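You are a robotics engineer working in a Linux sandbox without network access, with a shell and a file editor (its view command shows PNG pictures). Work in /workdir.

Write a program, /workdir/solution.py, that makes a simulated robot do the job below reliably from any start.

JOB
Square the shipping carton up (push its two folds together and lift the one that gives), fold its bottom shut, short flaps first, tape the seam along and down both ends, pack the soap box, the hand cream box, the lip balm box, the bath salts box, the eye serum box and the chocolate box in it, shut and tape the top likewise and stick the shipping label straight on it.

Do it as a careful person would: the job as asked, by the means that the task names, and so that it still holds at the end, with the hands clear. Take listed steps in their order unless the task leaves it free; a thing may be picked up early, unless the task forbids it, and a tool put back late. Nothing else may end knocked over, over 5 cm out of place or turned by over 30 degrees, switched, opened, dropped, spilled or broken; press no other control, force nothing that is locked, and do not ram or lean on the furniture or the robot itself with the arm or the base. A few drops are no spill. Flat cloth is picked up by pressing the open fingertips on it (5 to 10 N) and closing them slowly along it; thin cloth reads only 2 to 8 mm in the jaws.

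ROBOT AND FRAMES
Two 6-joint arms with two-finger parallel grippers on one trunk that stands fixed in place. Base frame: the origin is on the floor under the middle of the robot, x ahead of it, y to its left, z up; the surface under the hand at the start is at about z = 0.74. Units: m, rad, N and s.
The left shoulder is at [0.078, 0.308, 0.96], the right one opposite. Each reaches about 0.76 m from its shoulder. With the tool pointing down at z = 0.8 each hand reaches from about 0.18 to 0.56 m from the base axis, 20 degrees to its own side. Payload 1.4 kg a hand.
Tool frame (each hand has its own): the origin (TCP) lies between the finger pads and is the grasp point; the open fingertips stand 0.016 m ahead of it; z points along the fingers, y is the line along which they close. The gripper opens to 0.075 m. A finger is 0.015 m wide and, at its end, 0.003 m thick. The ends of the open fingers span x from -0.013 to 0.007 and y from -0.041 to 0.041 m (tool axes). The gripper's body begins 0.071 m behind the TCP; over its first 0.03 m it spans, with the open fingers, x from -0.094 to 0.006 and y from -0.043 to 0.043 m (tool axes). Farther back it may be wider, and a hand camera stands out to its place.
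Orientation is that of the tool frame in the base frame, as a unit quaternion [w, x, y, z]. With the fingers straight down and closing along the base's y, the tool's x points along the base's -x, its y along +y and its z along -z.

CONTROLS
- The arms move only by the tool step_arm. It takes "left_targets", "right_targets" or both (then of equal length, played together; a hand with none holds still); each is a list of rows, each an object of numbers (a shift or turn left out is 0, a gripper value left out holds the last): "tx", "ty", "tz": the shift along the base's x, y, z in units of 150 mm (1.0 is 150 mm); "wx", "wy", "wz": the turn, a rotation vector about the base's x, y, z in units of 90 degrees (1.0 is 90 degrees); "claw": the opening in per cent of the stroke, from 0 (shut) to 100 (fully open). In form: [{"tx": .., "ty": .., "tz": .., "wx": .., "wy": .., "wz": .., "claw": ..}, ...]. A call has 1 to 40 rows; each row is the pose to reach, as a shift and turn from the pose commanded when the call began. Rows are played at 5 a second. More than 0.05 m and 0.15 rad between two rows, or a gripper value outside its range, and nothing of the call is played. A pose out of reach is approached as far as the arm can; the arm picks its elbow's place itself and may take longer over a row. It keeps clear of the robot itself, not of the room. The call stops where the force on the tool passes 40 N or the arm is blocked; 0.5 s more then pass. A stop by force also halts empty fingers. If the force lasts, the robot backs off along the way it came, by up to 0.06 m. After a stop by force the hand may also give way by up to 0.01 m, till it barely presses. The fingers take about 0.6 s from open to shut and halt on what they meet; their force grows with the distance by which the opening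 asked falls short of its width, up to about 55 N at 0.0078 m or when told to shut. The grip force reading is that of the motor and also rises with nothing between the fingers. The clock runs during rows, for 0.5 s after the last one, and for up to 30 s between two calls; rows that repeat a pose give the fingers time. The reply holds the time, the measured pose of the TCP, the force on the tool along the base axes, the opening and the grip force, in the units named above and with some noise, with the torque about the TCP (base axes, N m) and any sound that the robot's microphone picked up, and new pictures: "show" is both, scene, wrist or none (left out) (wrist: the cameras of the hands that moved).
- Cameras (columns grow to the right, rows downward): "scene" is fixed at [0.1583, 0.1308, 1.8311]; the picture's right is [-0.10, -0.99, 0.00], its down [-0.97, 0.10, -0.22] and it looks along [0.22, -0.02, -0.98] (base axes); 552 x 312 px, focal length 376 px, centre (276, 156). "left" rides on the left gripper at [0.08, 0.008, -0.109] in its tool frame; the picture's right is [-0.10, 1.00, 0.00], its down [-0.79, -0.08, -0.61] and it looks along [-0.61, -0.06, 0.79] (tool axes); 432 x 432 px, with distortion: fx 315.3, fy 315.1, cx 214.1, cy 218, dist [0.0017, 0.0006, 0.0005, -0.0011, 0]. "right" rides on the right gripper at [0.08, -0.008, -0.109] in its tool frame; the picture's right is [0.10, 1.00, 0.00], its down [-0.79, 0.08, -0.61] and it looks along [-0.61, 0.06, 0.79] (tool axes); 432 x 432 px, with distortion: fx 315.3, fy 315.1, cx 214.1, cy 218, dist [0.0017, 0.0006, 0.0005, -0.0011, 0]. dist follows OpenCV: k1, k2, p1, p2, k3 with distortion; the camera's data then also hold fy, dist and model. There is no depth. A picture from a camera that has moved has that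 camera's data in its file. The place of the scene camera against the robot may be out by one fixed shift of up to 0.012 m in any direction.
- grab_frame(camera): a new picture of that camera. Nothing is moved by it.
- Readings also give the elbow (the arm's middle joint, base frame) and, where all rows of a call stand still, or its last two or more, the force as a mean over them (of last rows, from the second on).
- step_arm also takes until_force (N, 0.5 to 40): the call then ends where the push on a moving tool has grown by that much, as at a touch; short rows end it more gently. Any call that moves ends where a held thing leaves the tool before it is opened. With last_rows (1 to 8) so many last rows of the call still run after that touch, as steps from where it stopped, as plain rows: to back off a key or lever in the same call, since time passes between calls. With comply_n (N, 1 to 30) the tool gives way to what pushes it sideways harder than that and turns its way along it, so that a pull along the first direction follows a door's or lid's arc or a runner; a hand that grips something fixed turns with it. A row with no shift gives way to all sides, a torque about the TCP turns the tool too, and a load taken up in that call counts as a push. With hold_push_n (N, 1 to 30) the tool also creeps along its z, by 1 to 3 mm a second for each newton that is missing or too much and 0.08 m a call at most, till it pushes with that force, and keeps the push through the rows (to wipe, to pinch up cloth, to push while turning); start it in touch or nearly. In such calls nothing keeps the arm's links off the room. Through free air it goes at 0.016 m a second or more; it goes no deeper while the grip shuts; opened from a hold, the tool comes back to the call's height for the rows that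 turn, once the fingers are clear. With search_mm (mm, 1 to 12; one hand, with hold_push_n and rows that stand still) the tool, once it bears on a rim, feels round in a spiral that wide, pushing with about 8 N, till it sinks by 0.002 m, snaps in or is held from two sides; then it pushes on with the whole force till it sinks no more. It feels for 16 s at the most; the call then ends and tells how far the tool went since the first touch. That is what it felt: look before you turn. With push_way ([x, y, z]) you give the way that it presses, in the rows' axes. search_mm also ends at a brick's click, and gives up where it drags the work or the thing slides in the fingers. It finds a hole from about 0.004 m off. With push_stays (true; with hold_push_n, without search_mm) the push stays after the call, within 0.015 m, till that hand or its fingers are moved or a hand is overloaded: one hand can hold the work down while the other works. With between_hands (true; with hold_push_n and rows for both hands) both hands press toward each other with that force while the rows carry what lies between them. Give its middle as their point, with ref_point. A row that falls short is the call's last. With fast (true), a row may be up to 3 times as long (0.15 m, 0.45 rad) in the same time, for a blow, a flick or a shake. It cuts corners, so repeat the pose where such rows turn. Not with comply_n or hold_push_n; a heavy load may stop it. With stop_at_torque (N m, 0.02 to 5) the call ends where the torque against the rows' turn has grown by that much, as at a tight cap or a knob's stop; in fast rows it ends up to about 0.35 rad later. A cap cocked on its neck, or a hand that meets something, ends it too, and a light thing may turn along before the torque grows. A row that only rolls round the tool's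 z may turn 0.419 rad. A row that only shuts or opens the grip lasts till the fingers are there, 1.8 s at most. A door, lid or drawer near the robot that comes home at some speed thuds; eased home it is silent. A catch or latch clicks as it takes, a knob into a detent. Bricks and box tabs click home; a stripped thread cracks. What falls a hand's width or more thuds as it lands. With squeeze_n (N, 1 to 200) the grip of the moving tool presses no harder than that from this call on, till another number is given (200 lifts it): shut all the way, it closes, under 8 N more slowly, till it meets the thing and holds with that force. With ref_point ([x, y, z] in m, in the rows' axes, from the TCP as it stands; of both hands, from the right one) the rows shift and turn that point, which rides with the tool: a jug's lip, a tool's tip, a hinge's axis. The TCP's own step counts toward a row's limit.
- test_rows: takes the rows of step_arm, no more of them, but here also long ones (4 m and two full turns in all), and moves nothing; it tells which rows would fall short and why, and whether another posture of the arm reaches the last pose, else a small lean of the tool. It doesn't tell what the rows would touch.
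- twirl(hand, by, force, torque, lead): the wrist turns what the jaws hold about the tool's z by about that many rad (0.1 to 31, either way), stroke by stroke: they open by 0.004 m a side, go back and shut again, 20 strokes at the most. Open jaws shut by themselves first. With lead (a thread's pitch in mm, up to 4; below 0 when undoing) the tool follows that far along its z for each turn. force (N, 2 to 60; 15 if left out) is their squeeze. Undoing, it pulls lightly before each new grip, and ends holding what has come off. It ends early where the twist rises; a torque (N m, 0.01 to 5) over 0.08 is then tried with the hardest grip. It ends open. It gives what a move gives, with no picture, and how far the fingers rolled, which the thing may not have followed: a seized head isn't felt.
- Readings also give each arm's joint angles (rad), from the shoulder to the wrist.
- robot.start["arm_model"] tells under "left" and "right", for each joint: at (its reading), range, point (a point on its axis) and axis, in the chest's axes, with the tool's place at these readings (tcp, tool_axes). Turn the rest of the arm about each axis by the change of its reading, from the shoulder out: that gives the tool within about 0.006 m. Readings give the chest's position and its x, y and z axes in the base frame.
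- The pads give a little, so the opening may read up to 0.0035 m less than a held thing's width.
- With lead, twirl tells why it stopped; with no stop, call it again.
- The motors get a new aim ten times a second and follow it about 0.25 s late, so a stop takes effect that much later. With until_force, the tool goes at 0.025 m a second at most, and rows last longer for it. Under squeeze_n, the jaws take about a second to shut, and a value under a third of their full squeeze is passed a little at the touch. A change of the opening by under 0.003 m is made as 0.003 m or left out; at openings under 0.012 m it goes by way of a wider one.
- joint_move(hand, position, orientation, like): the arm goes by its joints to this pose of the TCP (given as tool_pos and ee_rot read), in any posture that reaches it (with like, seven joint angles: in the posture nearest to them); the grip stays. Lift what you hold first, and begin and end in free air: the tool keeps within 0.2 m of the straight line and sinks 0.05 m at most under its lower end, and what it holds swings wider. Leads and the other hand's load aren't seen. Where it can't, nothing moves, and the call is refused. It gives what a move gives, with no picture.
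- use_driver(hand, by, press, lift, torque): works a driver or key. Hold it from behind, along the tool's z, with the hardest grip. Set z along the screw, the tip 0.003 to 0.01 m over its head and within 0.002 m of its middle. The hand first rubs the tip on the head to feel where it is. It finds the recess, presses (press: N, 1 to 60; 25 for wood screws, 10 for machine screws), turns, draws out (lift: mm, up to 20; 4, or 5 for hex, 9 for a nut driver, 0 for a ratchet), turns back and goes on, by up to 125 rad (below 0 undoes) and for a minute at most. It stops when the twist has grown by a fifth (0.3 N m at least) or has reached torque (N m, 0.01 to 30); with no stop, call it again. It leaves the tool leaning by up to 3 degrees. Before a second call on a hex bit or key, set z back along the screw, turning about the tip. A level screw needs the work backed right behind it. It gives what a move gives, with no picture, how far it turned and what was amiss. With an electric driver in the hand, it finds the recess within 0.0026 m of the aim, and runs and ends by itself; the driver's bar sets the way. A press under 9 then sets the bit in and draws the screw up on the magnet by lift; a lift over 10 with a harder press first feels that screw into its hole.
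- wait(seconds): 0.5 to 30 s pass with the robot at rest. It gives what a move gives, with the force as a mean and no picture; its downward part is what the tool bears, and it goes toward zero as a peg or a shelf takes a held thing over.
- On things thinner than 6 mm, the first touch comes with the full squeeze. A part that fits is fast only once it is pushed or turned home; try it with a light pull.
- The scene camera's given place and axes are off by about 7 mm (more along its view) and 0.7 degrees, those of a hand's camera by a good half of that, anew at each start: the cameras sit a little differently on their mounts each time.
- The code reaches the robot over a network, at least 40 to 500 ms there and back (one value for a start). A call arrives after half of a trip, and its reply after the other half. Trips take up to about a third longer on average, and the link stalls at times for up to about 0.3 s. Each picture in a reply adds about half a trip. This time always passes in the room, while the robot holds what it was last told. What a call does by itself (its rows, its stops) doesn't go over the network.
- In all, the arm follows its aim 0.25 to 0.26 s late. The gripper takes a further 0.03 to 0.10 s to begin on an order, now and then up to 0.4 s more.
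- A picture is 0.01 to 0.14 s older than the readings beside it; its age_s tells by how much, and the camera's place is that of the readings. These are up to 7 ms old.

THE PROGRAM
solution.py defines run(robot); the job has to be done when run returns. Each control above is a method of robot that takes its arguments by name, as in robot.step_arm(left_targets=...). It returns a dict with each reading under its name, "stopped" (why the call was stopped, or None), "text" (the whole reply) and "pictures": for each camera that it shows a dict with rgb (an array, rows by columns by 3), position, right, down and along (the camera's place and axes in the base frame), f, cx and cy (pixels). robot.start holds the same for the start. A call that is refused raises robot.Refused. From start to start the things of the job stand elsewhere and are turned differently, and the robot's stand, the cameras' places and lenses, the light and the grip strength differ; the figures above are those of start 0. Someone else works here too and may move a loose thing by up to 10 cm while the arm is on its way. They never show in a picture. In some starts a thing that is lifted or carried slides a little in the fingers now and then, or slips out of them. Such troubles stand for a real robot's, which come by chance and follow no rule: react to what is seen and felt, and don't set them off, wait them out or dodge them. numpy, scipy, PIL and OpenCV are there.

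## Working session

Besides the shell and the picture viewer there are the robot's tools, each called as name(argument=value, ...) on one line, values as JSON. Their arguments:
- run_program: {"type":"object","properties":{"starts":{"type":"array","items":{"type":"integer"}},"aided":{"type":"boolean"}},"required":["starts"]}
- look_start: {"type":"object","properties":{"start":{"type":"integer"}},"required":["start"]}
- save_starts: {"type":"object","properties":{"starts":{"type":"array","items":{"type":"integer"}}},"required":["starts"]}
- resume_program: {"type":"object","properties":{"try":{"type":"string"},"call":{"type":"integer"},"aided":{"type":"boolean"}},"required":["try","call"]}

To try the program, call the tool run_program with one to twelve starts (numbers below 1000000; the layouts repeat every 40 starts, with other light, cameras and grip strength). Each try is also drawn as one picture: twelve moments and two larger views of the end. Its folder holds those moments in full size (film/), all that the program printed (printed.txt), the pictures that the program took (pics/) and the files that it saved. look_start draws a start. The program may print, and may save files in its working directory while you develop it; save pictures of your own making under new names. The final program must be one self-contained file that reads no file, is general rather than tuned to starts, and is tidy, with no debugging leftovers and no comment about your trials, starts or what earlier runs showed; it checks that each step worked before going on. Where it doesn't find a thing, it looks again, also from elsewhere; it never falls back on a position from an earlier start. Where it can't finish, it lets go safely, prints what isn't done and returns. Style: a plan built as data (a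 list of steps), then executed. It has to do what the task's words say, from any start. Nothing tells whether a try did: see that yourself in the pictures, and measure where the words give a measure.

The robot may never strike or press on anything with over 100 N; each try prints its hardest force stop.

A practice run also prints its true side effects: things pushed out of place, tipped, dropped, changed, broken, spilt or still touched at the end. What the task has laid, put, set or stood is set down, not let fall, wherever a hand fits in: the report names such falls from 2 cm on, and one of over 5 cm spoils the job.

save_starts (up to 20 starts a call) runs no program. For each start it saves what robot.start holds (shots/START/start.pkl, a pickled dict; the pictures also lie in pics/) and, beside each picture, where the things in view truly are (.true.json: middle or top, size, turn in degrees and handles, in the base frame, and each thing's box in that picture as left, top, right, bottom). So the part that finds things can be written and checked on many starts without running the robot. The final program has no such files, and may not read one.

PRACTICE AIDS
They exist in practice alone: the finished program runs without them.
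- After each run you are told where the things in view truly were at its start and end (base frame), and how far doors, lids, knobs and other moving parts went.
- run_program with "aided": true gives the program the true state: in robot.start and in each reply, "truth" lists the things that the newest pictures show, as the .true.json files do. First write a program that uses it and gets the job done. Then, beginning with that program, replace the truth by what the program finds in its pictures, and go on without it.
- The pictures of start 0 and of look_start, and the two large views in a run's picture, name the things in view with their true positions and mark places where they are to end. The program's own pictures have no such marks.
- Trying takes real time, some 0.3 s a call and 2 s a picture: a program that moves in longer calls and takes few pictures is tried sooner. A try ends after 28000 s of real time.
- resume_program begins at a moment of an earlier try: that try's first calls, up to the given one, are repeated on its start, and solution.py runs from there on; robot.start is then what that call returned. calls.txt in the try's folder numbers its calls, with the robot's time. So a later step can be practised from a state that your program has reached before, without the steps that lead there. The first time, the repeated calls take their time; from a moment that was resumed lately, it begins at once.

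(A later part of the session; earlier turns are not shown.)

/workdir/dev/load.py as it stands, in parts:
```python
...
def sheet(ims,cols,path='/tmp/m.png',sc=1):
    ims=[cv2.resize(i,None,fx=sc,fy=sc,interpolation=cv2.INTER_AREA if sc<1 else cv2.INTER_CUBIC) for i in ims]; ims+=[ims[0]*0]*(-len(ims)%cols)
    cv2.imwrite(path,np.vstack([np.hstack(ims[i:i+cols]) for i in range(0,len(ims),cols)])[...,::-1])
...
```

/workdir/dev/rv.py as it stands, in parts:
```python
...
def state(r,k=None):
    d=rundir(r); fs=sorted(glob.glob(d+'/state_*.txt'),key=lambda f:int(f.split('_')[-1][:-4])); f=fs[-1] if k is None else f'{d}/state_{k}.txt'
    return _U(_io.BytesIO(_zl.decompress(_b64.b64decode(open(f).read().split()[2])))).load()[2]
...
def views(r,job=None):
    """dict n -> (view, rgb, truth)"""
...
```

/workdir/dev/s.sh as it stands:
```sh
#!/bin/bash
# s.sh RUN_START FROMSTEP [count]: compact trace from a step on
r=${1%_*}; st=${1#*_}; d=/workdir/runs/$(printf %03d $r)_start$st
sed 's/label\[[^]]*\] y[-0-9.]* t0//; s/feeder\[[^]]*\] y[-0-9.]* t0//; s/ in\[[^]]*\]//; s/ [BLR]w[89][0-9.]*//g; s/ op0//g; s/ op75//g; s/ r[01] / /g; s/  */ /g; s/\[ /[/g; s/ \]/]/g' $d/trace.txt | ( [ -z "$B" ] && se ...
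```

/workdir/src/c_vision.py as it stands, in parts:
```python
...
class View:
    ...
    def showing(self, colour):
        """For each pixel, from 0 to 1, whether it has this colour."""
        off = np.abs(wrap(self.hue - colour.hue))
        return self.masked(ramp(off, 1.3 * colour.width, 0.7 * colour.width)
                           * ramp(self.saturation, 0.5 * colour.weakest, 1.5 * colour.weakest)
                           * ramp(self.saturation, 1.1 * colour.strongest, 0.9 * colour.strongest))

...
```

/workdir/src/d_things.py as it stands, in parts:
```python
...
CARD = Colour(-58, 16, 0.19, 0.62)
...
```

```bash
cd /workdir; cat src/c_vision.py src/d_things.py
```

```text
# ---------------------------------------------------------------- seeing

Colour = namedtuple("Colour", "hue width weakest strongest")
Fit = namedtuple("Fit", "x share count")
CORNERS = np.array([(i, j, k) for i in (0, 1) for j in (0, 1) for k in (0, 1)], float)


def block(low, high):
    return V(*low) + CORNERS * (V(*high) - V(*low))


class View:
    """A hand camera's picture, with hue and saturation taken against the grey of hand and table."""

    def __init__(self, picture, arm, q, claimed):
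        self.arm, self.q = arm, q
        p, R = claimed
        axes = Rotation.from_matrix(np.array([picture[k] for k in ("right", "down", "along")]).T).as_matrix()
        self.mount = R.T @ (V(*picture["position"]) - p), R.T @ axes
        self.focal, self.centre = V(picture["f"], picture.get("fy", picture["f"])), V(picture["cx"], picture["cy"])
        logs = np.log(cv2.GaussianBlur(picture["rgb"].astype(np.float32), (0, 0), 0.7) + 6)
        self.light = np.exp(logs.mean(-1)) - 6
        chroma = logs[..., ::2] - logs[..., 1:2]
        grey = np.median(chroma[-32:].reshape(-1, 2), 0) + V(-0.015, 0.015)
        plain = (np.linalg.norm(chroma - grey, axis=-1) < 0.08) & (self.light > 100)
        if plain.sum() > 3000:
            grey = np.median(chroma[plain], 0)
        chroma -= grey
        self.saturation = np.linalg.norm(chroma, axis=-1)
        self.hue = np.degrees(np.arctan2(chroma[..., 1], chroma[..., 0]))

    def camera(self, error=None):
        error = self.arm.error if error is None else error
        p, R = self.arm.pose(self.q, error)
        return p + R @ (self.mount[0] + error[12:15]), R @ rotation(error[15:18]) @ self.mount[1]

    def project(self, points, camera=None):
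        position, axes = camera or self.camera()
        local = (points - position) @ axes
        return local[..., :2] / np.maximum(local[..., 2:], 0.02) * self.focal + self.centre

    def on_level(self, pixel, z):
        """Where the ray through this pixel meets that height."""
        position, axes = self.camera()
        ray = axes @ np.r_[(pixel - self.centre) / self.focal, 1]
        return position + ray * (z - position[2]) / min(ray[2], -0.05)

    def masked(self, image):
        """The image with NaN where the open fingers hide the view."""
        image = image.astype(np.float32)
        if self.arm.shade is not None:
            image[self.arm.shade] = np.nan
        return image

    def showing(self, colour):
        """For each pixel, from 0 to 1, whether it has this colour."""
        off = np.abs(wrap(self.hue - colour.hue))
        return self.masked(ramp(off, 1.3 * colour.width, 0.7 * colour.width)
                           * ramp(self.saturation, 0.5 * colour.weakest, 1.5 * colour.weakest)
                           * ramp(self.saturation, 1.1 * colour.strongest, 0.9 * colour.strongest))

    def showing_pale(self, colour):
        """The same, with the patches next to it that are so bright that their colour is washed out."""
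        image = self.showing(colour)
        around = cv2.medianBlur(np.uint8(np.clip(self.light, 0, 255)), 121)
        near = cv2.dilate(cv2.erode(np.uint8(image > 0.5), np.ones((3, 3))), np.ones((35, 35)))
        return np.maximum(image, np.float32(near * ramp(self.light - around, 10, 30) * ramp(self.light, 205, 225)))

    def sample(self, image, points):
        """The image's values where these points show; NaN where they are not in view."""
        pixels = self.project(np.reshape(points, (-1, 1, 3))).astype(np.float32)
        return cv2.remap(image, pixels, None, cv2.INTER_LINEAR, borderValue=np.nan)[:, 0]


def raster(solids, shape, scale=1.0):
    """The silhouette of projected convex solids."""
    mask = np.zeros(shape, np.uint8)
    for corners in np.round(((np.clip(solids, -4000, 4000) + 0.5) * scale - 0.5) * 16).astype(np.int32):
        cv2.fillConvexPoly(mask, cv2.convexHull(corners), 1, shift=4)
    return mask


def between(solids, samples):
    k, i, j = samples[:, :3].astype(int).T
    return mix(solids[k, i], solids[k, j], samples[:, 3:4])


def outline(solids, shape, gap):
    """Samples along a silhouette; each is a solid, two of its corners, a share, and the outward normal."""
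    samples = [np.zeros((0, 6))]
    for k, corners in enumerate(solids):
        hull = cv2.convexHull(corners.astype(np.float32), returnPoints=False)[:, 0]
        for i, j in zip(hull, np.roll(hull, -1)):
            way = corners[j] - corners[i]
            count = int(np.linalg.norm(way) / gap)
            if 0 < count < 500:
                normal = unit(V(way[1], -way[0]))
                normal *= np.sign(normal @ (corners[i] - corners.mean(0)) + 1e-9)
                samples.append(np.c_[np.tile([k, i, j], (count, 1)), (np.arange(count) + 0.5) / count,
                                     np.tile(normal, (count, 1))])
    samples = np.vstack(samples)
    pixels = between(solids, samples)
    samples = samples[((pixels > 4) & (pixels < V(*shape[::-1]) - 5)).all(1)]
    outside = np.round(between(solids, samples) + 1.6 * samples[:, 4:]).astype(int)
    return samples[raster(solids, shape)[outside[:, 1], outside[:, 0]] == 0]


def edges(image, pixels, normals, reach):
    """Along each normal: how far off the best step out of the colour is, whether there is one, and whether in view."""
    if not len(pixels):
        return np.zeros(0), np.zeros(0, bool), np.zeros(0, bool)
    width, size = 3, 2 * reach + 1
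    ways = np.arange(-reach - width, reach + width + 1)
    places = (pixels[:, None] + ways[None, :, None] * normals[:, None]).astype(np.float32)
    values = cv2.remap(image, places, None, cv2.INTER_LINEAR, borderValue=np.nan)
    steps = sum(values[:, width - k:width - k + size] - values[:, width + k:width + k + size]
                for k in range(1, width + 1)) / width
    in_view, steps, rows = ~np.isnan(steps[:, reach]), np.nan_to_num(steps), np.arange(len(pixels))
    best = (steps * (1 - 0.3 * np.abs(np.arange(size) - reach) / reach)).argmax(1)
    around = np.clip(best[:, None] + np.arange(-2, 3), 0, size - 1)
    weights = np.maximum(steps[rows[:, None], around] - 0.5 * steps[rows, best][:, None], 0) + 1e-9
    return (around * weights).sum(1) / weights.sum(1) - reach, steps[rows, best] > 0.45, in_view


def fit_outline(x, mean, spread, scene, images, reaches, gap=7, more=lambda x: np.zeros(0)):
    """Fit x so that the solids scene(x), projected into each image, have that image's outline.

    mean and spread are the prior; more(x) gives further misses, in pixels.
    """
    x, share, count = V(*x), 0.0, 0
    for reach in reaches:
        found, in_view = [], 0
        for solids, image in zip(scene(x), images):
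            samples = outline(solids, image.shape, gap)
            pixels, normals = between(solids, samples), samples[:, 4:]
            offsets, good, seen = edges(image, pixels, normals, reach)
            found.append((samples[good], ((pixels * normals).sum(1) + offsets)[good]))
            in_view += seen.sum()

        def misses(at):
            return np.concatenate([(between(solids, samples) * samples[:, 4:]).sum(1) - goal
                                   for solids, (samples, goal) in zip(scene(at), found)] + [more(at)])

        miss, scale, change = misses(x), max(1.0, reach / 4), np.zeros(len(x))
        J = np.stack([(misses(x + 1e-3 * way) - miss) * 1e3 for way in np.diag(spread)], 1)
        for _ in range(6):
            weights = 0.25 / (scale + (miss + J @ change) ** 2 / scale) ** 2
            weights[len(miss) - len(more(x)):] = 0.5
            change = -np.linalg.solve(J.T @ (weights[:, None] * J) + np.eye(len(x)),
                                      J.T @ (weights * miss) + (x - mean) / spread)
        x = x + change * spread
        count = int((np.abs(miss + J @ change) < 2.5).sum())
        share = count / max(in_view, 1)
    return Fit(x, share, count)


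def fit_area(seeds, steps, scene, images):
    """The x, near the best of the seeds, whose silhouette covers most of the colour and least else."""
    gains = [cv2.resize(np.nan_to_num(2 * image - 1), None, fx=0.25, fy=0.25, interpolation=cv2.INTER_AREA)
             for image in images]

    def score(x):
        return sum((gain * raster(solids, gain.shape, 0.25)).sum() for solids, gain in zip(scene(x), gains))

    x = max((V(*seed) for seed in seeds), key=score)
    ways = [way for way in np.vstack([np.diag(steps), -np.diag(steps)]) if way.any()]
    best = score(x)
    for scale in (1, 0.5, 0.25, 0.125):
        for _ in range(12):
            before = best
            for way in ways:
                trial = score(x + scale * way)
                if trial > best:
                    x, best = x + scale * way, trial
            if best == before:
                break
    return x


def blobs(views, images, z, region, least=60):
    """Middles, at this height, of the biggest patches of a colour within (x0, x1, y0, y1)."""
    found = []
    for view, image in zip(views, images):
        _, _, stats, middles = cv2.connectedComponentsWithStats((image > 0.5).astype(np.uint8))
        for area, middle in zip(stats[1:, cv2.CC_STAT_AREA], middles[1:]):
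            if area > least:
                x, y, _ = view.on_level(middle, z)
                if region[0] < x < region[1] and region[2] < y < region[3]:
                    found.append((area, x, y))
    return [(x, y) for _, x, y in sorted(found, reverse=True)[:5]]


def locate(views, images, solids, seeds, steps, spread, mean=None, gap=5):
    """Fit the parameters of solids(x) to these images, coarsely from the seeds and then finely."""
    if not len(seeds):
        return Fit(None, 0.0, 0)
    cameras = [view.camera() for view in views]

    def scene(x):
        shape = solids(x)
        return [view.project(shape, camera) for view, camera in zip(views, cameras)]

    x = fit_area(seeds, steps, scene, images)
    return fit_outline(x, x if mean is None else mean, V(*spread), scene, images, (12, 8, 5, 4), gap)


def fingertips(views):
    """What the open fingers hide in these views, and the pixels of their two tips."""
    brightest = np.max([view.light for view in views], 0)
    _, labels = cv2.connectedComponents((brightest < 0.62 * np.median(brightest[:150])).astype(np.uint8))
    shade = np.isin(labels, [labels[310, 70], labels[310, 370], labels[420, 216]]) & (labels > 0)
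    p, R = views[0].arm.pose(views[0].q)
    tips = []
    for column, row in views[0].project(FINGERTIPS @ R.T + p).astype(int):
        rows, columns = np.nonzero(shade[row - 28:row + 28, column - 25:column + 25])
        if not len(rows) or rows.min() == 0:
            raise Trouble("the fingertips do not stand out in the pictures")
        tips.append((column - 25 + columns[rows < rows.min() + 3].mean(), row - 28 + rows.min()))
    return cv2.dilate(shade.astype(np.uint8), np.ones((9, 9))) > 0, np.array(tips)


def gap(points, solid):
    """How far the nearest of the points is from a solid, seen from above; below zero inside it."""
    hull = cv2.convexHull(np.float32(solid[:, :2] * 1000))
    return -max(cv2.pointPolygonTest(hull, (1000 * float(p[0]), 1000 * float(p[1])), True) for p in points) / 1000


# ---------------------------------------------------------------- the things

CARD = Colour(-58, 16, 0.19, 0.62)
FINGERTIPS = np.array([(0.005, -0.039, 0.016), (0.005, 0.039, 0.016)])
CARD_THICKNESS = 0.0035


def flat_panel(y0, y1, z0, z1, half):
    corners = block((-half, y0, TABLE), (half, y1, TABLE + CARD_THICKNESS))
    corners[:, 2] += np.where(CORNERS[:, 1] > 0, z1, z0)
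    return corners


# The flat carton: each wall, and the same again with its two flaps.  Its folds are at y = -0.185 and 0.185.
FLAT = np.array([flat_panel(y0 + inset, y1 - inset, z0, z1, half)
                 for y0, y1, z0, z1, flaps in ((-0.035, 0.185, 0, 0, 0.1235), (-0.185, -0.035, 0.005, 0, 0.1192),
                                               (0.035, 0.185, 0.006, 0.0035, 0.1192),
                                               (-0.185, 0.035, 0.006, 0.006, 0.1235))
                 for inset, half in ((-0.001, 0.048), (0.0028, flaps))])


def find_flat(views):
    images = [view.showing(CARD) for view in views]
    seeds = [(x, y, yaw) for x, y in blobs(views, images, TABLE, (0.15, 0.7, -0.4, 0.4), 1500)
             for yaw in (-45, -20, 0, 20, 45)]
    return locate(views, images, lambda x: Place(*x).carry(FLAT), seeds, (0.03, 0.03, 10), (0.05, 0.05, 20), gap=7)


def fit_arms(views, flat):
    """Both arms' errors and the flat carton's place, from its outline in all these views."""
    arms = {view.arm.name: view.arm for view in views}
    size, tips = len(ERROR_SPREAD), {}
    for hand, arm in arms.items():
        arm.error = np.zeros(size)
        own = [view for view in views if view.arm is arm]
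        arm.shade, pixels = fingertips(own)
        tips[hand] = own[0], pixels

    def error(x, hand):
        return x[3:].reshape(2, size)[HANDS.index(hand)]

    def scene(x):
        shape = Place(*x[:3]).carry(FLAT)
        return [view.project(shape, view.camera(error(x, view.arm.name))) for view in views]

    def other_misses(x):
        """The fingertips have to show where they do, and straight ahead the TCP is about where it is read."""
        misses = []
        for hand, (view, pixels) in tips.items():
            arm = arms[hand]
            p, R = arm.pose(view.q, error(x, hand))
            misses += list(view.project(FINGERTIPS @ R.T + p, view.camera(error(x, hand))) - pixels)
            misses.append((arm.pose(AHEAD, error(x, hand))[0] - arm.chain(AHEAD)[0]) / 0.002)
        return np.concatenate(misses)

    mean = np.r_[flat[:3], np.zeros(2 * size)]
    fit = fit_outline(mean, mean, np.r_[0.1, 0.1, 30, ERROR_SPREAD, ERROR_SPREAD], scene,
                      [view.showing(CARD) for view in views], (50, 40, 25, 15, 8, 5, 4), more=other_misses)
    for hand, arm in arms.items():
        arm.error = error(fit.x, hand)
    return fit


# The standing carton in its own axes: y runs along the seam, the far side is at +x.
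HALF_LENGTH, HALF_WIDTH = 0.11, 0.075
HINGE_BOTTOM_UP, HINGE_TOP_UP, FLAP = 0.911, 0.838, 0.075
Carton = namedtuple("Carton", "place skew flaps lying", defaults=[False])


def carton_solids(x, hinge, lying=False):
    """Walls and upper flaps for x: place, skew, and how far the left, right, far and near flaps lean in."""
    along, across = V(0, 1, 0), Rz(x[3]) @ V(1, 0, 0)
    sides = ((HALF_LENGTH * along, across, HALF_WIDTH, 0.004), (-HALF_LENGTH * along, -across, HALF_WIDTH, 0.004),
             (HALF_WIDTH * across, -along, HALF_LENGTH, 0), (-HALF_WIDTH * across, along, HALF_LENGTH, 0))
    u, v, w = (CORNERS * V(2, CARD_THICKNESS, 1) - V(1, CARD_THICKNESS / 2, 0)).T[:, :, None]
    solids = []
    for (middle, way, half, lower), lean in zip(sides, x[4:]):
        out = V(-way[1], way[0], 0)
        pivot = middle + CARD_THICKNESS / 2 * out + (hinge - lower) * UP
        solids.append(pivot + u * (half + 0.002) * way + v * out + w * (TABLE - pivot[2]) * UP)
        rise, face = cosd(lean) * UP - sind(lean) * out, cosd(lean) * out + sind(lean) * UP
        solids.append(pivot + u * (half - 0.002) * way + v * face + w * FLAP * rise)
    if hinge == HINGE_TOP_UP:
        solids.append(block((-HALF_WIDTH, -HALF_LENGTH, TABLE), (HALF_WIDTH, HALF_LENGTH, TABLE + CARD_THICKNESS)))
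    solids = np.array(solids)
    if lying:
        solids = (solids - 0.8635 * UP) @ Ry(90) + (TABLE + HALF_WIDTH * across[0] + CARD_THICKNESS) * UP
    return Place(*x[:3]).carry(solids)


def find_carton(views, hinge, expected, far=False):
    """The opened carton, looked for near where and how it is expected, or else far around."""
    images = [view.showing(CARD) for view in views]
    loose = hinge == HINGE_BOTTOM_UP
    mean = V(*expected.place[:3], expected.skew * loose, *expected.flaps)
    shifts, turns = ((-0.1, -0.05, 0, 0.05, 0.1), (-60, -30, 0, 30, 60, 90)) if far else ((0,), (0,))
    seeds = [mean + V(x, y, yaw, 0, 0, 0, 0, 0) for x in shifts for y in shifts for yaw in turns]
    return locate(views, images, lambda x: carton_solids(x, hinge, expected.lying), seeds,
                  (0.015, 0.015, 8, 0, 0, 0, 0, 0), (0.02, 0.02, 15, 5 if loose else 0.3, 12, 12, 12, 12))


Box = namedtuple("Box", "name length width height colour")
BOXES = [Box("soap box", 0.078, 0.052, 0.028, Colour(11, 24, 0.075, 0.45)),
         Box("hand cream box", 0.095, 0.040, 0.030, Colour(-131, 20, 0.13, 2)),
         Box("lip balm box", 0.072, 0.030, 0.024, Colour(-83, 11, 0.3, 2)),
         Box("bath salts box", 0.075, 0.050, 0.032, Colour(61, 20, 0.13, 2)),
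         Box("eye serum box", 0.085, 0.032, 0.032, Colour(139, 18, 0.14, 2)),
         Box("chocolate box", 0.085, 0.054, 0.022, Colour(5, 16, 0.36, 3))]


def box_solid(box):
    return block((-box.length / 2, -box.width / 2, 0), (box.length / 2, box.width / 2, box.height))


def find_box(views, box, region, raised=0):
    """Place of a box that lies flat within (x0, x1, y0, y1), with its length along its own x."""
    images = [view.showing_pale(box.colour) for view in views]
    floor = TABLE + raised
    solid = box_solid(box)[None] + floor * UP
    seeds = [(x, y, yaw) for x, y in blobs(views, images, floor + 0.7 * box.height, region)
             for yaw in range(-75, 91, 15)]
    return locate(views, images, lambda x: Place(*x).carry(solid), seeds, (0.008, 0.008, 8), (0.02, 0.02, 20), gap=4)


def disc(x, y, radius, z):
    angles = np.arange(8) * math.pi / 4
    return np.c_[x + radius * np.cos(angles), y + radius * np.sin(angles), np.full(8, z)]


# The tape gun in its own axes, as it lies on its side: x runs from the butt to the roller.
GUN_BLUE = Colour(134, 18, 0.22, 2)
GUN_LEVEL = 0.766
GUN_HANDLE, GUN_HUB = block((-0.152, -0.028, 0.7515), (-0.025, -0.008, 0.7825)), disc(0.035, 0.011, 0.0368, 0.7914)
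GUN_ROLL = np.vstack([disc(0.035, 0.011, 0.06, z) for z in (TABLE, 0.792)])
GUN_NOSE = block((0.05, -0.062, TABLE), (0.155, -0.012, 0.792))
ROLLER, BUTT, GUN_MIDDLE = V(0.142, -0.049, 0), V(-0.153, -0.018, 0), V(0.01, 0, 0)
ROLLER_RADIUS, GUN_WEIGHT = 0.012, 4.3


def find_gun(views, region):
    images = [view.showing(GUN_BLUE) for view in views]
    solids = np.array([GUN_HANDLE, GUN_HUB])
    seeds = [(*(V(x, y, 0) - Rz(yaw) @ solid.mean(0))[:2], yaw) for x, y in blobs(views, images, 0.785, region, 300)
             for solid in solids for yaw in range(-110, 61, 10)]
    return locate(views, images, lambda x: Place(*x).carry(solids), seeds, (0.01, 0.01, 5), (0.02, 0.02, 20))


LABEL_LEVEL = 0.815
LABEL = block((-0.057, -0.038, 0), (0.057, 0.038, 0.0001))
FEEDER = block((-0.06, -0.058, TABLE), (0.085, 0.058, LABEL_LEVEL))


def label_image(view):
    """What is plain and nearly as bright as the brightest, with the print filled in."""
    plain = view.saturation < 0.14
    top = np.percentile(view.light[plain], 99)
    white = np.nan_to_num(view.masked(ramp(view.light, 0.74 * top, 0.9 * top) * plain))
    return view.masked(cv2.morphologyEx(white, cv2.MORPH_CLOSE, np.ones((9, 9))))


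def find_label(views, region, z=LABEL_LEVEL, yaw=0):
    images = [label_image(view) for view in views]
    seeds = [(x, y, yaw + turn) for x, y in blobs(views, images, z, region, 500) for turn in range(-60, 61, 15)]
    solid = LABEL[None] + z * UP
    return locate(views, images, lambda x: Place(*x).carry(solid), seeds, (0.01, 0.01, 6), (0.02, 0.02, 20))
```

```bash
cd /workdir; cat src/j_label.py; cat dev/build.py dev/rv.py dev/load.py; ls runs | tail -12
```

```text
# ---------------------------------------------------------------- the label

LABEL_HALF, PINCH_DEPTH, LAYING_TILT = 0.057, 0.016, 35
Hold = namedtuple("Hold", "depth aside twist slope")


def label_pinch(place, tilt, x, z, claw=None, y=0):
    """The right fingers point along the label, down by tilt, and close across its thickness."""
    return aim(place(x, y, z), place.axes @ Ry(tilt - 90) @ Rz(-90) @ DOWN, claw=claw)


def label_place(job):
    return job.carton.place._replace(yaw=job.carton.place.yaw + 90)


def look_at_label(job):
    views, old = [], job.label
    for back, aside, height in ((0.14, 0.03, 0.27), (0.2, -0.05, 0.33), (0.16, 0.1, 0.4)):
        target = old(z=LABEL_LEVEL)
        views += look(job.rig, right=(target + V(-back, aside, height), target))
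        fit = find_label(views, around(old, 0.2))
        if found(fit, 60):
            job.label = Place(*fit.x)
            return
    raise Trouble("the label is not to be seen")


def take_label(job):
    """Lift the end that stands out from the feeder on one finger, held as flat as the arm allows, pinch it and peel."""
    look_at_carton(job)
    look_at_label(job)
    rig, place = job.rig, job.label

    def gape(tilt):
        return min(0.007 + (PINCH_DEPTH * sind(tilt) + 0.008) / cosd(tilt), STROKE)

    def under(tilt, lift=0, ahead=0, up=0, share=1):
        """The lower finger has come this far past touching the label's end, with this share of the gape left."""
        off = share * gape(tilt) / 2 + lift
        x, z = PINCH_DEPTH * cosd(tilt) + off * sind(tilt), off * cosd(tilt) - PINCH_DEPTH * sind(tilt)
        return label_pinch(place, tilt, x + ahead - LABEL_HALF, z + up + LABEL_LEVEL, share * gape(tilt))

    def fits(tilt):
        target, half = under(tilt, -0.007), max(gape(tilt) / 2 + 0.02, 0.043)
        corners = block((-0.094, -half, -0.071), (0.006, half, -0.1)) @ target.R.T + target.position
        return rig.arms["right"].margin(target) > 0.03 and not ((corners[:, 0] < 0.183) & (corners[:, 2] < 0.892)).any()

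    tilt = next(filter(fits, range(44, 70, 3)), 70)
    below = under(tilt, -0.007)
    rig.swing(right=backed(below, 0.08, below.claw))
    rig.go("right", backed(below, 0.025))
    rig.settle(right=backed(below, 0.025))
    rig.go("right", below, under(tilt, 0.003), under(tilt, 0.003, 0.003, 0.012), step=0.005)
    rig.move({"right": under(tilt, 0.003, 0.005, 0.018, 0.4), "hold": 1}, {"right": under(tilt, 0.003, 0.006, 0.024, 0), "hold": 4})
    rig.go("right", under(tilt, 0, 0.014, 0.055, 0), under(tilt, 0, 0.02, 0.16, 0))


def holds_label(job):
    """Bring the label over the carton, and see with the left camera how it lies in the fingers."""
    rig, place = job.rig, label_place(job)
    target, middle = label_pinch(place, LAYING_TILT, -0.012, job.hinge + 0.11), place(z=job.hinge + 0.03)
    rig.swing(right=target)
    views = look(rig, left=(middle + V(-0.06, 0.2, 0.2), middle, -50))
    tip = rig.point("right")

    def solids(x):
        depth, aside, twist, slope = x
        return (LABEL + V(LABEL_HALF - depth, aside, 0))[None] @ (place.axes @ Ry(slope) @ Rz(twist)).T + tip

    usual = V(PINCH_DEPTH, 0, 0, LAYING_TILT + 12)
    fit = locate(views, [label_image(view) for view in views], solids, [usual], (0.004, 0.004, 3, 0), (0.01, 0.01, 10, 5))
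    if not found(fit, 60):
        rig.grip("right", STROKE)
        return False
    job.hold = Hold(*fit.x)
    return True


def on_label(job, x, up, force=0, gape=0.048, **extra):
    """The left fingertips stand side by side on the label."""
    R = slant("left", job.carton.place.yaw, 0, 35, -90)
    return {"left": aim(label_place(job)(x, 0, job.hinge + 0.004 + up), R, -force * UP, claw=gape), **extra}


def lay_label(job):
    """Set the label's free end on the carton, lay the rest down, and draw the finger out while the left hand holds it."""
    rig, hold = job.rig, job.hold
    place, free = label_place(job), 2 * LABEL_HALF - hold.depth
    place = place._replace(yaw=place.yaw - hold.twist)

    def held(slope, up=0, back=0):
        return label_pinch(place, LAYING_TILT, LABEL_HALF - free * cosd(slope) - back,
                           job.hinge + 0.002 + free * sind(slope) + up, y=-hold.aside)

    rig.go("right", held(hold.slope, 0.015))
    rig.settle(right=held(hold.slope, 0.015))
    rig.go("right", *(held(slope) for slope in np.linspace(hold.slope, 7, 5)), step=0.006)
    rig.swing(**on_label(job, 0.06, 0.07))
    rig.move(on_label(job, 0.025, 0.02), on_label(job, 0.025, 0, step=0.006), on_label(job, 0.025, 0, 8, hold=2))
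    rig.grip("right", 0.014)
    rig.move({"right": held(7, 0, 0.03), "step": 0.005}, {"right": held(7, 0.08, 0.12), "step": 0.02})
    rig.move(on_label(job, 0.025, 0), on_label(job, 0.025, 0.025))


def press_label(job):
    """Press the label all over, dab by dab: a wipe would drag the carton along."""
    job.rig.swing(**on_label(job, 0.025, 0.03), right=job.rig.home("right"))
    for gape, way in ((0.052, -1), (0.018, 1)):
        job.rig.move(*(on_label(job, way * x, up, force, gape, hold=int(force > 0)) for x in np.linspace(-0.049, 0.049, 8)
                       for up, force in ((0.008, 0), (0, 0), (0, 7), (0.008, 0))))
    job.rig.move(on_label(job, 0.08, 0.08), step=0.025)


def is_labelled(job):
    views = look_at_carton(job)
    fit = find_label(views, around(job.carton.place, 0.1), job.hinge + 0.002, label_place(job).yaw)
    return found(fit, 60) and Place(*fit.x).distance(job.carton.place) < 0.03 and abs(wrap(fit.x[2] - label_place(job).yaw, 180)) < 6


def stand_clear(job):
    job.rig.swing(**{hand: job.rig.home(hand) for hand in HANDS})
"""build.py [final] [stop=N] [watch=a,b] [split=k] [show=box,gun] [tries=n] [from=RUN_START:STEP ...] [extra=file]"""
import sys,glob,py_compile
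src=''.join(open(f).read() for f in sorted(glob.glob('/workdir/src/[a-y]_*.py')))
if 'final' not in sys.argv:
    D={'states':{}}; extra=''
    for a in sys.argv[1:]:
        k,v=a.split('=')
        if k=='from':
            run,step=v.split(':'); r,_,st=run.partition('_'); d=glob.glob(f'/workdir/runs/{int(r):03d}_start{st or "*"}')[0]; n,t,b=open(f'{d}/state_{step}.txt').read().split(); D['states'][float(t)]=b; print('resume',d.split('/')[-1],'call',n)
        elif k=='watch': D[k]=[int(x) for x in v.split(',')]
        elif k=='show': D[k]=v.split(',')
        elif k=='extra': extra+=open(v).read()
        elif k=='tries': extra+=f'\nTRIES = {v}\n'
        else: D[k]=int(v)
    src+=f'\nDEV = {D!r}\n'+open('/workdir/src/z_dev.py').read()+extra
open('/workdir/solution.py','w').write(src); py_compile.compile('/workdir/solution.py',doraise=True); print(len(src.split('\n')),'lines')
"""views of a run, rebuilt offline with the calibrated arms of its state file"""
exec(open('/workdir/dev/load.py').read())
import pickle as _pk, io as _io, zlib as _zl, base64 as _b64
class _U(_pk.Unpickler):
    def persistent_load(s,n): return None if n=='SPY' else globals()[n]
def rundir(r):
    a,_,st=str(r).partition('_'); return glob.glob(f'/workdir/runs/{int(a):03d}_start{st or "*"}')[0]
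def state(r,k=None):
    d=rundir(r); fs=sorted(glob.glob(d+'/state_*.txt'),key=lambda f:int(f.split('_')[-1][:-4])); f=fs[-1] if k is None else f'{d}/state_{k}.txt'
    return _U(_io.BytesIO(_zl.decompress(_b64.b64decode(open(f).read().split()[2])))).load()[2]
def log(r):
    out=[]; f=open(rundir(r)+'/log.pkl','rb')
    while True:
        try: out.append(_pk.load(f))
        except EOFError: return out
def views(r,job=None):
    """dict n -> (view, rgb, truth)"""
    d=rundir(r); job=job or state(r); L=log(r); files=sorted(glob.glob(d+'/pics/*.png')); files=[f for f in files if not os.path.basename(f).startswith('000')]
    grabs=[]; rd={}
    for e in L:
        rd.update(e)
        if e['call']=='grab_frame': grabs.append(dict(rd))
    files=files[-len(grabs):]; out={}
    for f,e in zip(files,grabs):
        h=f[:-4].split('_')[-1]
        if h=='scene': continue
        pic=json.load(open(f[:-4]+'.json')); pic['rgb']=cv2.imread(f)[...,::-1].copy()
        w,x,y,z=e[h+'_ee_rot']; v=View(pic,job.rig.arms[h],np.delete(e[h+'_joint angles'],2),(V(*e[h+'_tool_pos']),Rotation.from_quat([x,y,z,w]).as_matrix())); v.rgb=pic['rgb']; v.truth=e.get('truth'); v.file=f; out[e['n']]=v
    return out
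import sys,pickle,glob,time,json,os
sys.path.insert(0,'/workdir/dev')
for _f in sorted(glob.glob('/workdir/src/[a-y]_*.py')): exec(compile(open(_f).read(),_f,'exec'))
np.set_printoptions(suppress=True,linewidth=200)
def overlay(view,rgb,solids,col=(255,0,255)):
    im=rgb.copy()
    for sh in solids:
        px=view.project(sh); S=outline(px,im.shape[:2],4)
        for u in between(px,S): cv2.circle(im,(int(round(u[0])),int(round(u[1]))),0,col,-1)
    return im
def sheet(ims,cols,path='/tmp/m.png',sc=1):
    ims=[cv2.resize(i,None,fx=sc,fy=sc,interpolation=cv2.INTER_AREA if sc<1 else cv2.INTER_CUBIC) for i in ims]; ims+=[ims[0]*0]*(-len(ims)%cols)
    cv2.imwrite(path,np.vstack([np.hstack(ims[i:i+cols]) for i in range(0,len(ims),cols)])[...,::-1])
def layouts():
    L=pickle.load(open('/workdir/dev/lay.pkl','rb'))
    return {n:{k:(Place(*v) if k!='boxes' else {a:Place(*b) for a,b in v.items()}) for k,v in d.items()} for n,d in L.items()}
087_start13
088_start13
089_start13
090_start13
091_start13
092_start13
093_start40
093_start42
093_start47
093_start61
093_start70
093_start75
```

```bash
cd /workdir; F=1 dev/s.sh 93_75 1 32; ls runs/093_start75/pics | sed -n 14,30p | tr '\n' ' '
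```

```text
==== 1 find the things
[20] t=51 | l [0.292 0.45 0.998] e[-1 -1 1] F[1 1 1] | r [0.309 -0.251 1.025] e[-0 0 -3] F[0 -0 -1] 
[21] left t=51 gun[0.339, -0.182, 0.769] y5.0 t0 Lw2 Rt-0 Rw2
[22] right t=51 gun[0.339, -0.182, 0.769] y5.0 t0 Lw2 Rt-0 Rw2
[23] t=54 | l [0.408 0.349 1.008] e[-2 1 0] F[-4 -1 -3] | r [0.328 -0.164 1.014] e[-1 -1 -0] F[-1 -2 -1] 
[24] left t=54 C[0.457, 0.176, 0.742] y-116 t0 gun[0.339, -0.182, 0.769] y5.0 t0 Lw2 Rt-0 Rw2
[25] right t=54 C[0.457, 0.176, 0.742] y-116 t0 gun[0.339, -0.182, 0.769] y5.0 t0 Lw2 Rt-0 Rw2
 fit [0.544 0.459 39.669] share 0.25 n 22
 fit [0.242 0.405 5.83] share 1.00 n 31
 fit [0.37 0.371 15.167] share 1.00 n 67
 fit [0.355 0.484 1.523] share 1.00 n 57
 fit [0.491 0.385 4.258] share 1.01 n 87
 fit [0.54 0.466 -21.618] share 1.00 n 92
 fit [0.34 -0.187 5.67] share 0.82 n 117
 fit [0.35 -0.361 -9.711] share 0.89 n 65
[26] t=59 | l [0.299 0.495 1.007] e[0 0 2] F[1 0 1] | r [0.274 -0.348 1.04] e[0 0 -1] F[2 -1 -0] 
[27] left t=59 C[0.457, 0.176, 0.742] y-116 t0 gun[0.339, -0.182, 0.769] y5.0 t0
[28] right t=59 C[0.457, 0.176, 0.742] y-116 t0 gun[0.339, -0.182, 0.769] y5.0 t0
 fit [0.629 0.424 -18.612] share 0.15 n 13
 fit [0.242 0.405 5.83] share 1.00 n 31
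 fit [0.37 0.371 14.942] share 0.99 n 105
 fit [0.355 0.482 2.412] share 0.89 n 109
 fit [0.491 0.385 4.288] share 0.98 n 124
 fit [0.538 0.467 -21.764] share 0.99 n 132
 fit [0.34 -0.187 5.571] share 0.84 n 142
 fit [0.349 -0.361 -9.559] share 0.96 n 128
[29] t=63 | l [0.477 0.406 0.993] e[-3 -1 2] F[1 0 1] | r [0.408 -0.256 1.026] e[-1 -0 -0] F[-2 -0 -3] 
[30] left t=63 C[0.457, 0.176, 0.742] y-116 t0 gun[0.339, -0.182, 0.769] y5.0 t0 Ft0 Lt0 Lw2
[31] right t=63 C[0.457, 0.176, 0.742] y-116 t0 gun[0.339, -0.182, 0.769] y5.0 t0 Lt0 Lw2 Rt-0
 fit [0.627 0.42 5.781] share 0.07 n 9
 fit [0.242 0.405 5.83] share 1.00 n 31
 fit [0.37 0.371 14.916] share 0.99 n 107
007_right.png 010_left.json 010_left.png 011_right.json 011_right.png 014_left.json 014_left.png 015_right.json 015_right.png 018_left.json 018_left.png 019_right.json 019_right.png 022_left.json 022_left.png 023_right.json 023_right.png 
```

```bash
cd /workdir; dev/s.sh 93_42 3 62
```

```text
==== 3 square the carton up
[37] t=72 | l [0.467 0.157 0.85] e[1 1 0] F[-1 1 0] | r [0.296 -0.204 0.852] e[-1 -2 2] F[-0 0 -1] 
[38] t=76 | l [0.467 0.158 0.741] e[1 2 11] F[-1 2 4] | r [0.299 -0.201 0.737] e[2 1 7] r18 F[-0 -0 6] GIVE18 
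[39] t=78 | l [0.457 0.143 0.741] e[-5 -3 0] r2 F[4 2 6] | r [0.304 -0.19 0.738] e[2 2 -0] r17 F[-1 -3 -0] GIVE18 
[40] t=84 | l [0.449 0.142 0.795] e[-6 -1 -4] r2 F[2 7 -1] | r [0.37 -0.164 0.842] e[-4 9 5] r2 F[-4 -6 3] GIVE17 
[41] t=87 | l [0.447 0.086 0.884] e[-3 -2 -6] F[2 5 -2] | r [0.448 -0.068 0.892] e[-2 1 6] r2 F[1 -8 1] 
[43] t=103 | l [0.448 0.193 0.983] e[-2 0 -6] F[-3 -2 -1] | r [0.45 -0.137 0.954] e[0 0 -5] F[-3 0 -1] 
[44] t=109 | l [0.281 0.152 1.107] e[1 1 0] F[1 -2 2] | r [0.279 -0.082 1.103] e[2 3 0] F[0 1 1] 
[45] left t=109 C[0.425, 0.01, 0.742] y-91 t0 Bt0.1 Rt0
[46] right t=109 C[0.425, 0.01, 0.742] y-91 t0 Bt0.1 Lt0
==== 4 stand it bottom up
[47] t=114 | l [0.288 0.057 0.936] e[2 -1 2] F[1 0 2] | r [0.181 -0.217 1.071] e[2 1 2] F[0 0 0] 
[48] t=115 | l [0.33 0.021 0.906] e[-1 2 -1] F[-2 1 1] 
[49] t=117 | l [0.335 0.016 0.934] e[4 -3 11] r2 F[1 0 0] op3 
[50] t=122 | l [0.495 0.055 0.974] e[4 -2 6] F[3 0 4] op3 
[51] t=124 | l [0.493 0.056 0.973] e[2 -1 5] F[-0 0 -0] op40 
[52] t=125 | l [0.484 0.094 1.027] e[-1 -3 2] F[2 -0 1] op40 
[53] t=129 | l [0.266 0.152 1.104] e[-0 -1 -1] F[1 -1 2] | r [0.263 -0.088 1.099] e[0 -2 -2] F[-0 -2 -1] 
[54] left t=129 C[0.341, 0.014, 0.864] y-75 t90 Lt0
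[55] right t=129 C[0.341, 0.014, 0.864] y-75 t90 Lt0
[56] t=132 | l [0.36 0.184 1.079] e[1 1 1] F[-2 1 -3] | r [0.348 -0.11 1.08] e[0 -1 1] F[-3 -1 -2] 
[57] left t=132 C[0.341, 0.014, 0.864] y-75 t90
[58] right t=132 C[0.341, 0.014, 0.864] y-75 t90
[59] NOTE ['left hand out of reach, approached as far as the arm can: row 9 (row 9: the arm would meet the other arm; short by 0.01 m and 0.105 rad)']
[59] t=135 | l [0.27 0.143 1.1] e[42 9 -47] r39 F[1 -2 2] | r [0.269 -0.075 1.108] e[41 -10 -39] r28 F[2 1 1] out of reach
PRINT stand it bottom up: the move was stopped: out of reach
[60] t=136 | l [0.271 0.174 1.101] e[1 1 2] F[1 -2 1] | r [0.267 -0.105 1.108] e[-1 -0 0] F[0 2 1] 
[61] t=137 | l [0.266 0.154 1.105] e[0 1 1] F[2 0 0] | r [0.262 -0.088 1.102] e[-1 -3 1] F[1 1 2] 
[64] left t=139 C[0.341, 0.014, 0.864] y-75 t90 Lt0
[65] right t=139 C[0.341, 0.014, 0.864] y-75 t90 Lt0
[66] t=142 | l [0.357 0.183 1.079] e[-2 -0 0] F[-2 1 -2] | r [0.346 -0.109 1.079] e[-1 1 -0] F[0 1 1] 
[67] left t=142 C[0.341, 0.014, 0.864] y-75 t90
[68] right t=142 C[0.341, 0.014, 0.864] y-75 t90
[69] NOTE ['left hand out of reach, approached as far as the arm can: row 9 (row 9: the arm would meet the other arm; short by 0.01 m and 0.105 rad)']
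[69] t=145 | l [0.271 0.143 1.099] e[43 9 -47] r39 F[-0 0 1] | r [0.269 -0.075 1.108] e[41 -10 -39] r28 F[-0 -1 -3] out of reach
PRINT stand it bottom up: the move was stopped: out of reach
[70] t=146 | l [0.27 0.174 1.1] e[-1 1 0] F[1 -0 1] | r [0.266 -0.106 1.109] e[-2 -1 1] F[-0 2 2] 
[71] t=148 | l [0.265 0.155 1.105] e[-1 2 -0] F[-0 -1 1] | r [0.261 -0.087 1.101] e[-2 -2 -0] F[1 3 1] 
[74] left t=150 C[0.341, 0.014, 0.864] y-75 t90 Lt0
[75] right t=150 C[0.341, 0.014, 0.864] y-75 t90 Lt0
==== 5 fold the short bottom flaps
[76] t=156 | l [0.373 0.211 0.995] e[-1 -1 2] F[-1 -1 0] | r [0.473 -0.149 0.992] e[-1 2 -1] F[-5 -0 -1] 
[77] t=158 | l [0.392 0.145 0.964] e[-1 1 1] F[-1 1 -1] | r [0.456 -0.085 0.961] e[1 -1 -2] F[2 -0 0] 
[78] t=162 | l [0.398 0.107 0.871] e[-8 12 -9] r3 F[-0 -3 4] | r [0.442 -0.042 0.875] e[0 -8 -5] r2 F[-3 3 2] 
[80] t=178 | l [0.38 0.192 1.008] e[1 -0 -5] F[0 -1 -0] | r [0.468 -0.131 1.011] e[-1 1 -2] F[-4 -1 -2] 
[81] t=183 | l [0.279 0.146 1.103] e[1 -1 -3] F[-1 -0 0] | r [0.277 -0.088 1.102] e[2 0 -1] F[1 1 0] 
[82] left t=183 C[0.337, 0.015, 0.864] y-76 t90
[83] right t=183 C[0.337, 0.015, 0.864] y-76 t90
[84] t=187 | l [0.37 0.178 1.079] e[-0 0 0] F[-3 -0 -1] | r [0.361 -0.116 1.081] e[-0 -1 1] F[-2 -0 -2] 
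[85] left t=187 C[0.337, 0.015, 0.864] y-76 t90
[86] right t=187 C[0.337, 0.015, 0.864] y-76 t90
==== 6 fold the long bottom flaps
[87] t=190 | l [0.481 0.227 1.015] e[-0 -0 2] F[1 1 2] | r [0.355 -0.151 1.018] e[2 1 0] F[2 -0 2] 
[88] t=194 | l [0.476 0.053 0.96] e[-2 2 -2] F[6 3 3] | r [0.369 0.025 0.961] e[2 -0 0] F[-9 -3 2] 
[89] t=196 | l [0.476 0.053 0.96] e[-2 2 -2] F[6 2 3] | r [0.378 0.028 0.954] e[2 -0 -1] F[-5 -1 4] 
[90] t=197 | l [0.475 0.053 0.96] e[-2 1 -2] F[7 2 4] | r [0.38 0.029 0.952] e[4 1 -2] F[-4 -0 5] 
[91] t=200 | l [0.483 0.055 0.963] e[1 3 1] F[-3 2 -1] | r [0.386 0.031 0.916] e[-5 -1 -2] r2 F[-2 -0 10] 
[93] t=207 | l [0.49 0.056 0.964] e[3 2 1] F[-0 2 -1] | r [0.385 0.032 0.942] e[-1 2 1] F[1 1 2] 
[94] t=208 | l [0.514 0.06 0.964] e[-1 -0 1] F[-2 0 -1] | r [0.357 0.022 0.969] e[2 -0 -1] F[2 2 0] 
[95] t=213 | l [0.499 0.045 0.989] e[3 -0 -0] F[3 -1 -0] | r [0.335 0.017 0.89] e[-2 -2 -1] F[-2 -0 -0] 
[96] NOTE ['stopped in row 19 (left hand): the arm was blocked (hand on something outside); the commanded pose is now the measured one']
[96] t=218 | l [0.478 0.043 0.94] e[41 11 22] r11 F[0 0 2] | r [0.325 0.018 0.885] e[-11 -1 -6] r2 F[0 0 -1] stopped in row 19 (left hand): the arm was blocked (hand on something outside); t
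```

```bash
cd /workdir; F=1 dev/s.sh 93_42 4 26 8 | grep -v "^\[.*| l" | cut -c1-120; dev/s.sh 93_42 6 60 10 | cut -c1-170
```

```text
[54] left t=129 C[0.341, 0.014, 0.864] y-75 t90 Lt0
[55] right t=129 C[0.341, 0.014, 0.864] y-75 t90 Lt0
 fit [0.42 0.035 14.843 1.111 0.811 -5.379 -2.075 0.19] share 0.53 n 183
 fit [0.42 0.035 14.843 1.111 0.811 -5.379 -2.075 0.19] share 0.53 n 183
[57] left t=132 C[0.341, 0.014, 0.864] y-75 t90
[58] right t=132 C[0.341, 0.014, 0.864] y-75 t90
 fit [0.421 0.032 14.516 -0.449 0.498 -0.133 -2.278 -2.813] share 0.58 n 400
 fit [0.421 0.032 14.516 -0.449 0.498 -0.133 -2.278 -2.813] share 0.58 n 400
[59] NOTE ['left hand out of reach, approached as far as the arm can: row 9 (row 9: the arm would meet the other arm; sh
PRINT stand it bottom up: the move was stopped: out of reach
[64] left t=139 C[0.341, 0.014, 0.864] y-75 t90 Lt0
[65] right t=139 C[0.341, 0.014, 0.864] y-75 t90 Lt0
 fit [0.421 0.029 14.877 -2.061 -2.221 1.917 -1.564 -2.081] share 0.60 n 200
 fit [0.421 0.029 14.877 -2.061 -2.221 1.917 -1.564 -2.081] share 0.60 n 200
[67] left t=142 C[0.341, 0.014, 0.864] y-75 t90
[68] right t=142 C[0.341, 0.014, 0.864] y-75 t90
 fit [0.42 0.031 14.294 -0.045 -1.227 0.179 -2.874 -2.895] share 0.58 n 398
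 fit [0.42 0.031 14.294 -0.045 -1.227 0.179 -2.874 -2.895] share 0.58 n 398
[69] NOTE ['left hand out of reach, approached as far as the arm can: row 9 (row 9: the arm would meet the other arm; sh
[96] NOTE ['stopped in row 19 (left hand): the arm was blocked (hand on something outside); the commanded pose is now the measured one']
[96] t=218 | l [0.478 0.043 0.94] e[41 11 22] r11 F[0 0 2] | r [0.325 0.018 0.885] e[-11 -1 -6] r2 F[0 0 -1] stopped in row 19 (left hand): the arm was blocked (hand on s
[98] t=226 | l [0.446 0.042 0.968] e[-11 6 -8] r4 F[3 2 -0] | r [0.313 0.012 0.915] e[-4 -2 -6] F[-2 -2 -1] 
[99] t=228 | l [0.452 0.159 1.012] e[-14 0 -15] r4 F[-1 -1 -1] | r [0.31 0.011 0.989] e[2 -1 -2] F[0 0 -2] 
[100] t=234 | l [0.262 0.155 1.092] e[-10 1 -13] r4 F[0 -0 1] | r [0.271 -0.082 1.1] e[2 1 -2] F[1 -1 -1] 
[103] left t=235 C[0.314, -0.005, 0.864] y-62 t90
[104] right t=235 C[0.314, -0.005, 0.864] y-62 t90
PRINT fold the long bottom flaps: a long flap did not go down
[105] t=237 | l [0.273 0.183 1.105] e[1 -2 1] F[-1 -0 -1] | r [0.271 -0.109 1.102] e[1 3 2] F[-1 1 -0] 
[106] t=241 | l [0.396 0.229 1.016] e[-1 0 3] F[-1 -1 -1] | r [0.373 -0.17 1.018] e[-1 1 0] F[-1 0 -1] 
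[107] t=245 | l [0.395 0.048 0.938] e[-45 -11 -23] r11 F[3 -0 1] | r [0.365 0.001 0.961] e[25 -3 0] r6 F[-2 -0 -1] 
[108] t=246 | l [0.394 0.047 0.938] e[-46 -12 -23] r11 F[1 0 1] | r [0.369 0 0.942] e[21 -8 -12] r6 F[-0 -0 0] 
[109] t=248 | l [0.437 0.059 0.958] e[-7 -2 -4] r2 F[0 0 -1] | r [0.375 -0.003 0.912] e[13 -20 -6] r5 F[-0 -3 10] 
[111] t=256 | l [0.446 0.061 0.964] e[-2 -2 1] F[-1 -0 0] | r [0.357 0.014 0.939] e[-0 1 -2] F[3 1 0] 
[112] t=257 | l [0.472 0.076 0.963] e[-2 -1 -0] F[-2 0 -0] | r [0.331 0 0.97] e[2 2 -0] F[1 1 0] 
[113] t=261 | l [0.46 0.058 0.987] e[1 0 -3] F[2 -1 1] | r [0.315 0 0.914] e[3 11 23] r5 F[-2 -0 4] 
[114] t=266 | l [0.372 0.062 0.867] e[-34 33 -51] r13 F[2 0 2] | r [0.336 -0.003 0.912] e[23 8 21] r7 F[3 1 4] 
[116] t=274 | l [0.422 0.038 0.976] e[-2 -0 -0] F[-2 2 -0] | r [0.306 -0.02 0.924] e[11 0 3] r2 F[1 -0 0] 
[117] t=276 | l [0.432 0.162 1.022] e[-1 -2 -5] F[2 -1 1] | r [0.288 -0.026 0.988] e[2 -1 -3] F[-1 -0 -1] 
[118] t=281 | l [0.235 0.151 1.097] e[0 -1 -3] F[1 -0 0] | r [0.234 -0.093 1.097] e[0 1 -2] F[1 2 2] 
[119] left t=281 C[0.206, -0.055, 0.864] y-66 t90
[120] right t=281 C[0.206, -0.055, 0.864] y-66 t90
==== 7 turn the tape gun round
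[121] t=285 | l [0.18 0.23 1.061] e[1 -0 0] F[-0 2 -3] 
[122] t=292 | r [0.333 -0.268 0.967] e[-1 0 0] F[-2 0 -2] 
[123] right t=292 gun[0.433, -0.286, 0.769] y-3.0 t0 Rt0
[124] t=293 | r [0.338 -0.299 0.896] e[-1 -1 2] F[1 0 0] op60 
[125] t=296 | r [0.363 -0.298 0.768] e[1 1 2] F[1 1 1] op60 
[126] t=296 | r [0.361 -0.299 0.766] e[1 1 1] F[1 -0 0] op60 
[127] t=298 | r [0.362 -0.3 0.765] e[2 0 1] F[-2 1 2] op22 
[128] t=299 | r [0.358 -0.298 0.803] e[-4 1 -3] F[0 -1 -5] op22 
[129] t=302 | r [0.425 -0.245 0.867] e[-3 0 1] F[-2 0 -3] op22 
[130] t=305 | r [0.437 -0.251 0.782] e[10 -6 16] r4 F[0 1 8] op22 
[131] t=306 | r [0.428 -0.244 0.769] e[1 1 3] F[-0 0 -0] op60 
[132] t=308 | r [0.413 -0.23 0.89] e[-1 -3 -4] F[-1 -1 -1] op60 
==== 8 take the tape gun
[133] t=311 | r [0.403 -0.248 0.964] e[-1 -1 -2] F[-3 -0 -2] 
[134] right t=311 gun[0.492, -0.298, 0.787] y-49.0 t37 Rt0
[135] t=313 | r [0.361 -0.322 1.03] e[1 1 -4] F[3 1 0] 
[136] right t=313 gun[0.492, -0.298, 0.787] y-49.0 t37
[137] t=316 | r [0.409 -0.267 1.038] e[-2 -1 2] F[0 -1 -1] 
[138] right t=316 gun[0.492, -0.298, 0.787] y-49.0 t37 Rt0
PRINT take the tape gun: the tape gun is not to be seen
[139] t=318 | l [0.182 0.26 1.061] e[2 -0 -1] F[1 -1 1] | r [0.408 -0.297 1.037] e[-1 0 -1] F[1 0 -1] 
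[140] t=321 | r [0.403 -0.248 0.969] e[-0 -1 3] F[3 0 2] 
[141] right t=321 gun[0.492, -0.298, 0.787] y-49.0 t37 Rt0
[142] t=323 | r [0.362 -0.323 1.031] e[2 0 -3] F[1 1 0] 
[143] right t=323 gun[0.492, -0.298, 0.787] y-49.0 t37 Rt0
[144] t=326 | r [0.41 -0.266 1.036] e[-1 0 0] F[-2 1 -1] 
[145] right t=326 gun[0.492, -0.298, 0.787] y-49.0 t37 Rt0
PRINT take the tape gun: the tape gun is not to be seen
[146] t=327 | l [0.183 0.29 1.06] e[0 -0 -1] r3 F[0 -0 1] GIVE3 | r [0.41 -0.295 1.036] e[0 1 -1] F[3 0 1] 
[147] t=330 | r [0.403 -0.247 0.969] e[-0 0 3] F[-1 0 1] 
[148] right t=330 gun[0.492, -0.298, 0.787] y-49.0 t37 Rt0
[149] t=332 | r [0.362 -0.324 1.031] e[2 -1 -3] F[-1 0 -2] 
[150] right t=332 gun[0.492, -0.298, 0.787] y-49.0 t37 Rt0
[151] t=335 | r [0.409 -0.267 1.037] e[-1 -1 1] F[-0 -0 0] 
[152] right t=335 gun[0.492, -0.298, 0.787] y-49.0 t37 Rt0
PRINT take the tape gun: the tape gun is not to be seen
PRINT FAILED 8 take the tape gun
```

```bash
cd /workdir; cat > /tmp/a.py <<'E'
exec(open('/workdir/dev/rv.py').read())
job=state('93_42',5); vs=views('93_42',job)
ims=[]
for n in (54,55,57,58):
    v=vs[n]; ims.append(v.rgb)
for n in (54,55,57,58):
    v=vs[n]; im=np.nan_to_num(v.showing(CARD),nan=0.3); ims.append(np.dstack([np.uint8(im*255)]*3))
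sheet(ims,4,sc=0.75)
E
python3 /tmp/a.py
```

```text
(no output)
```

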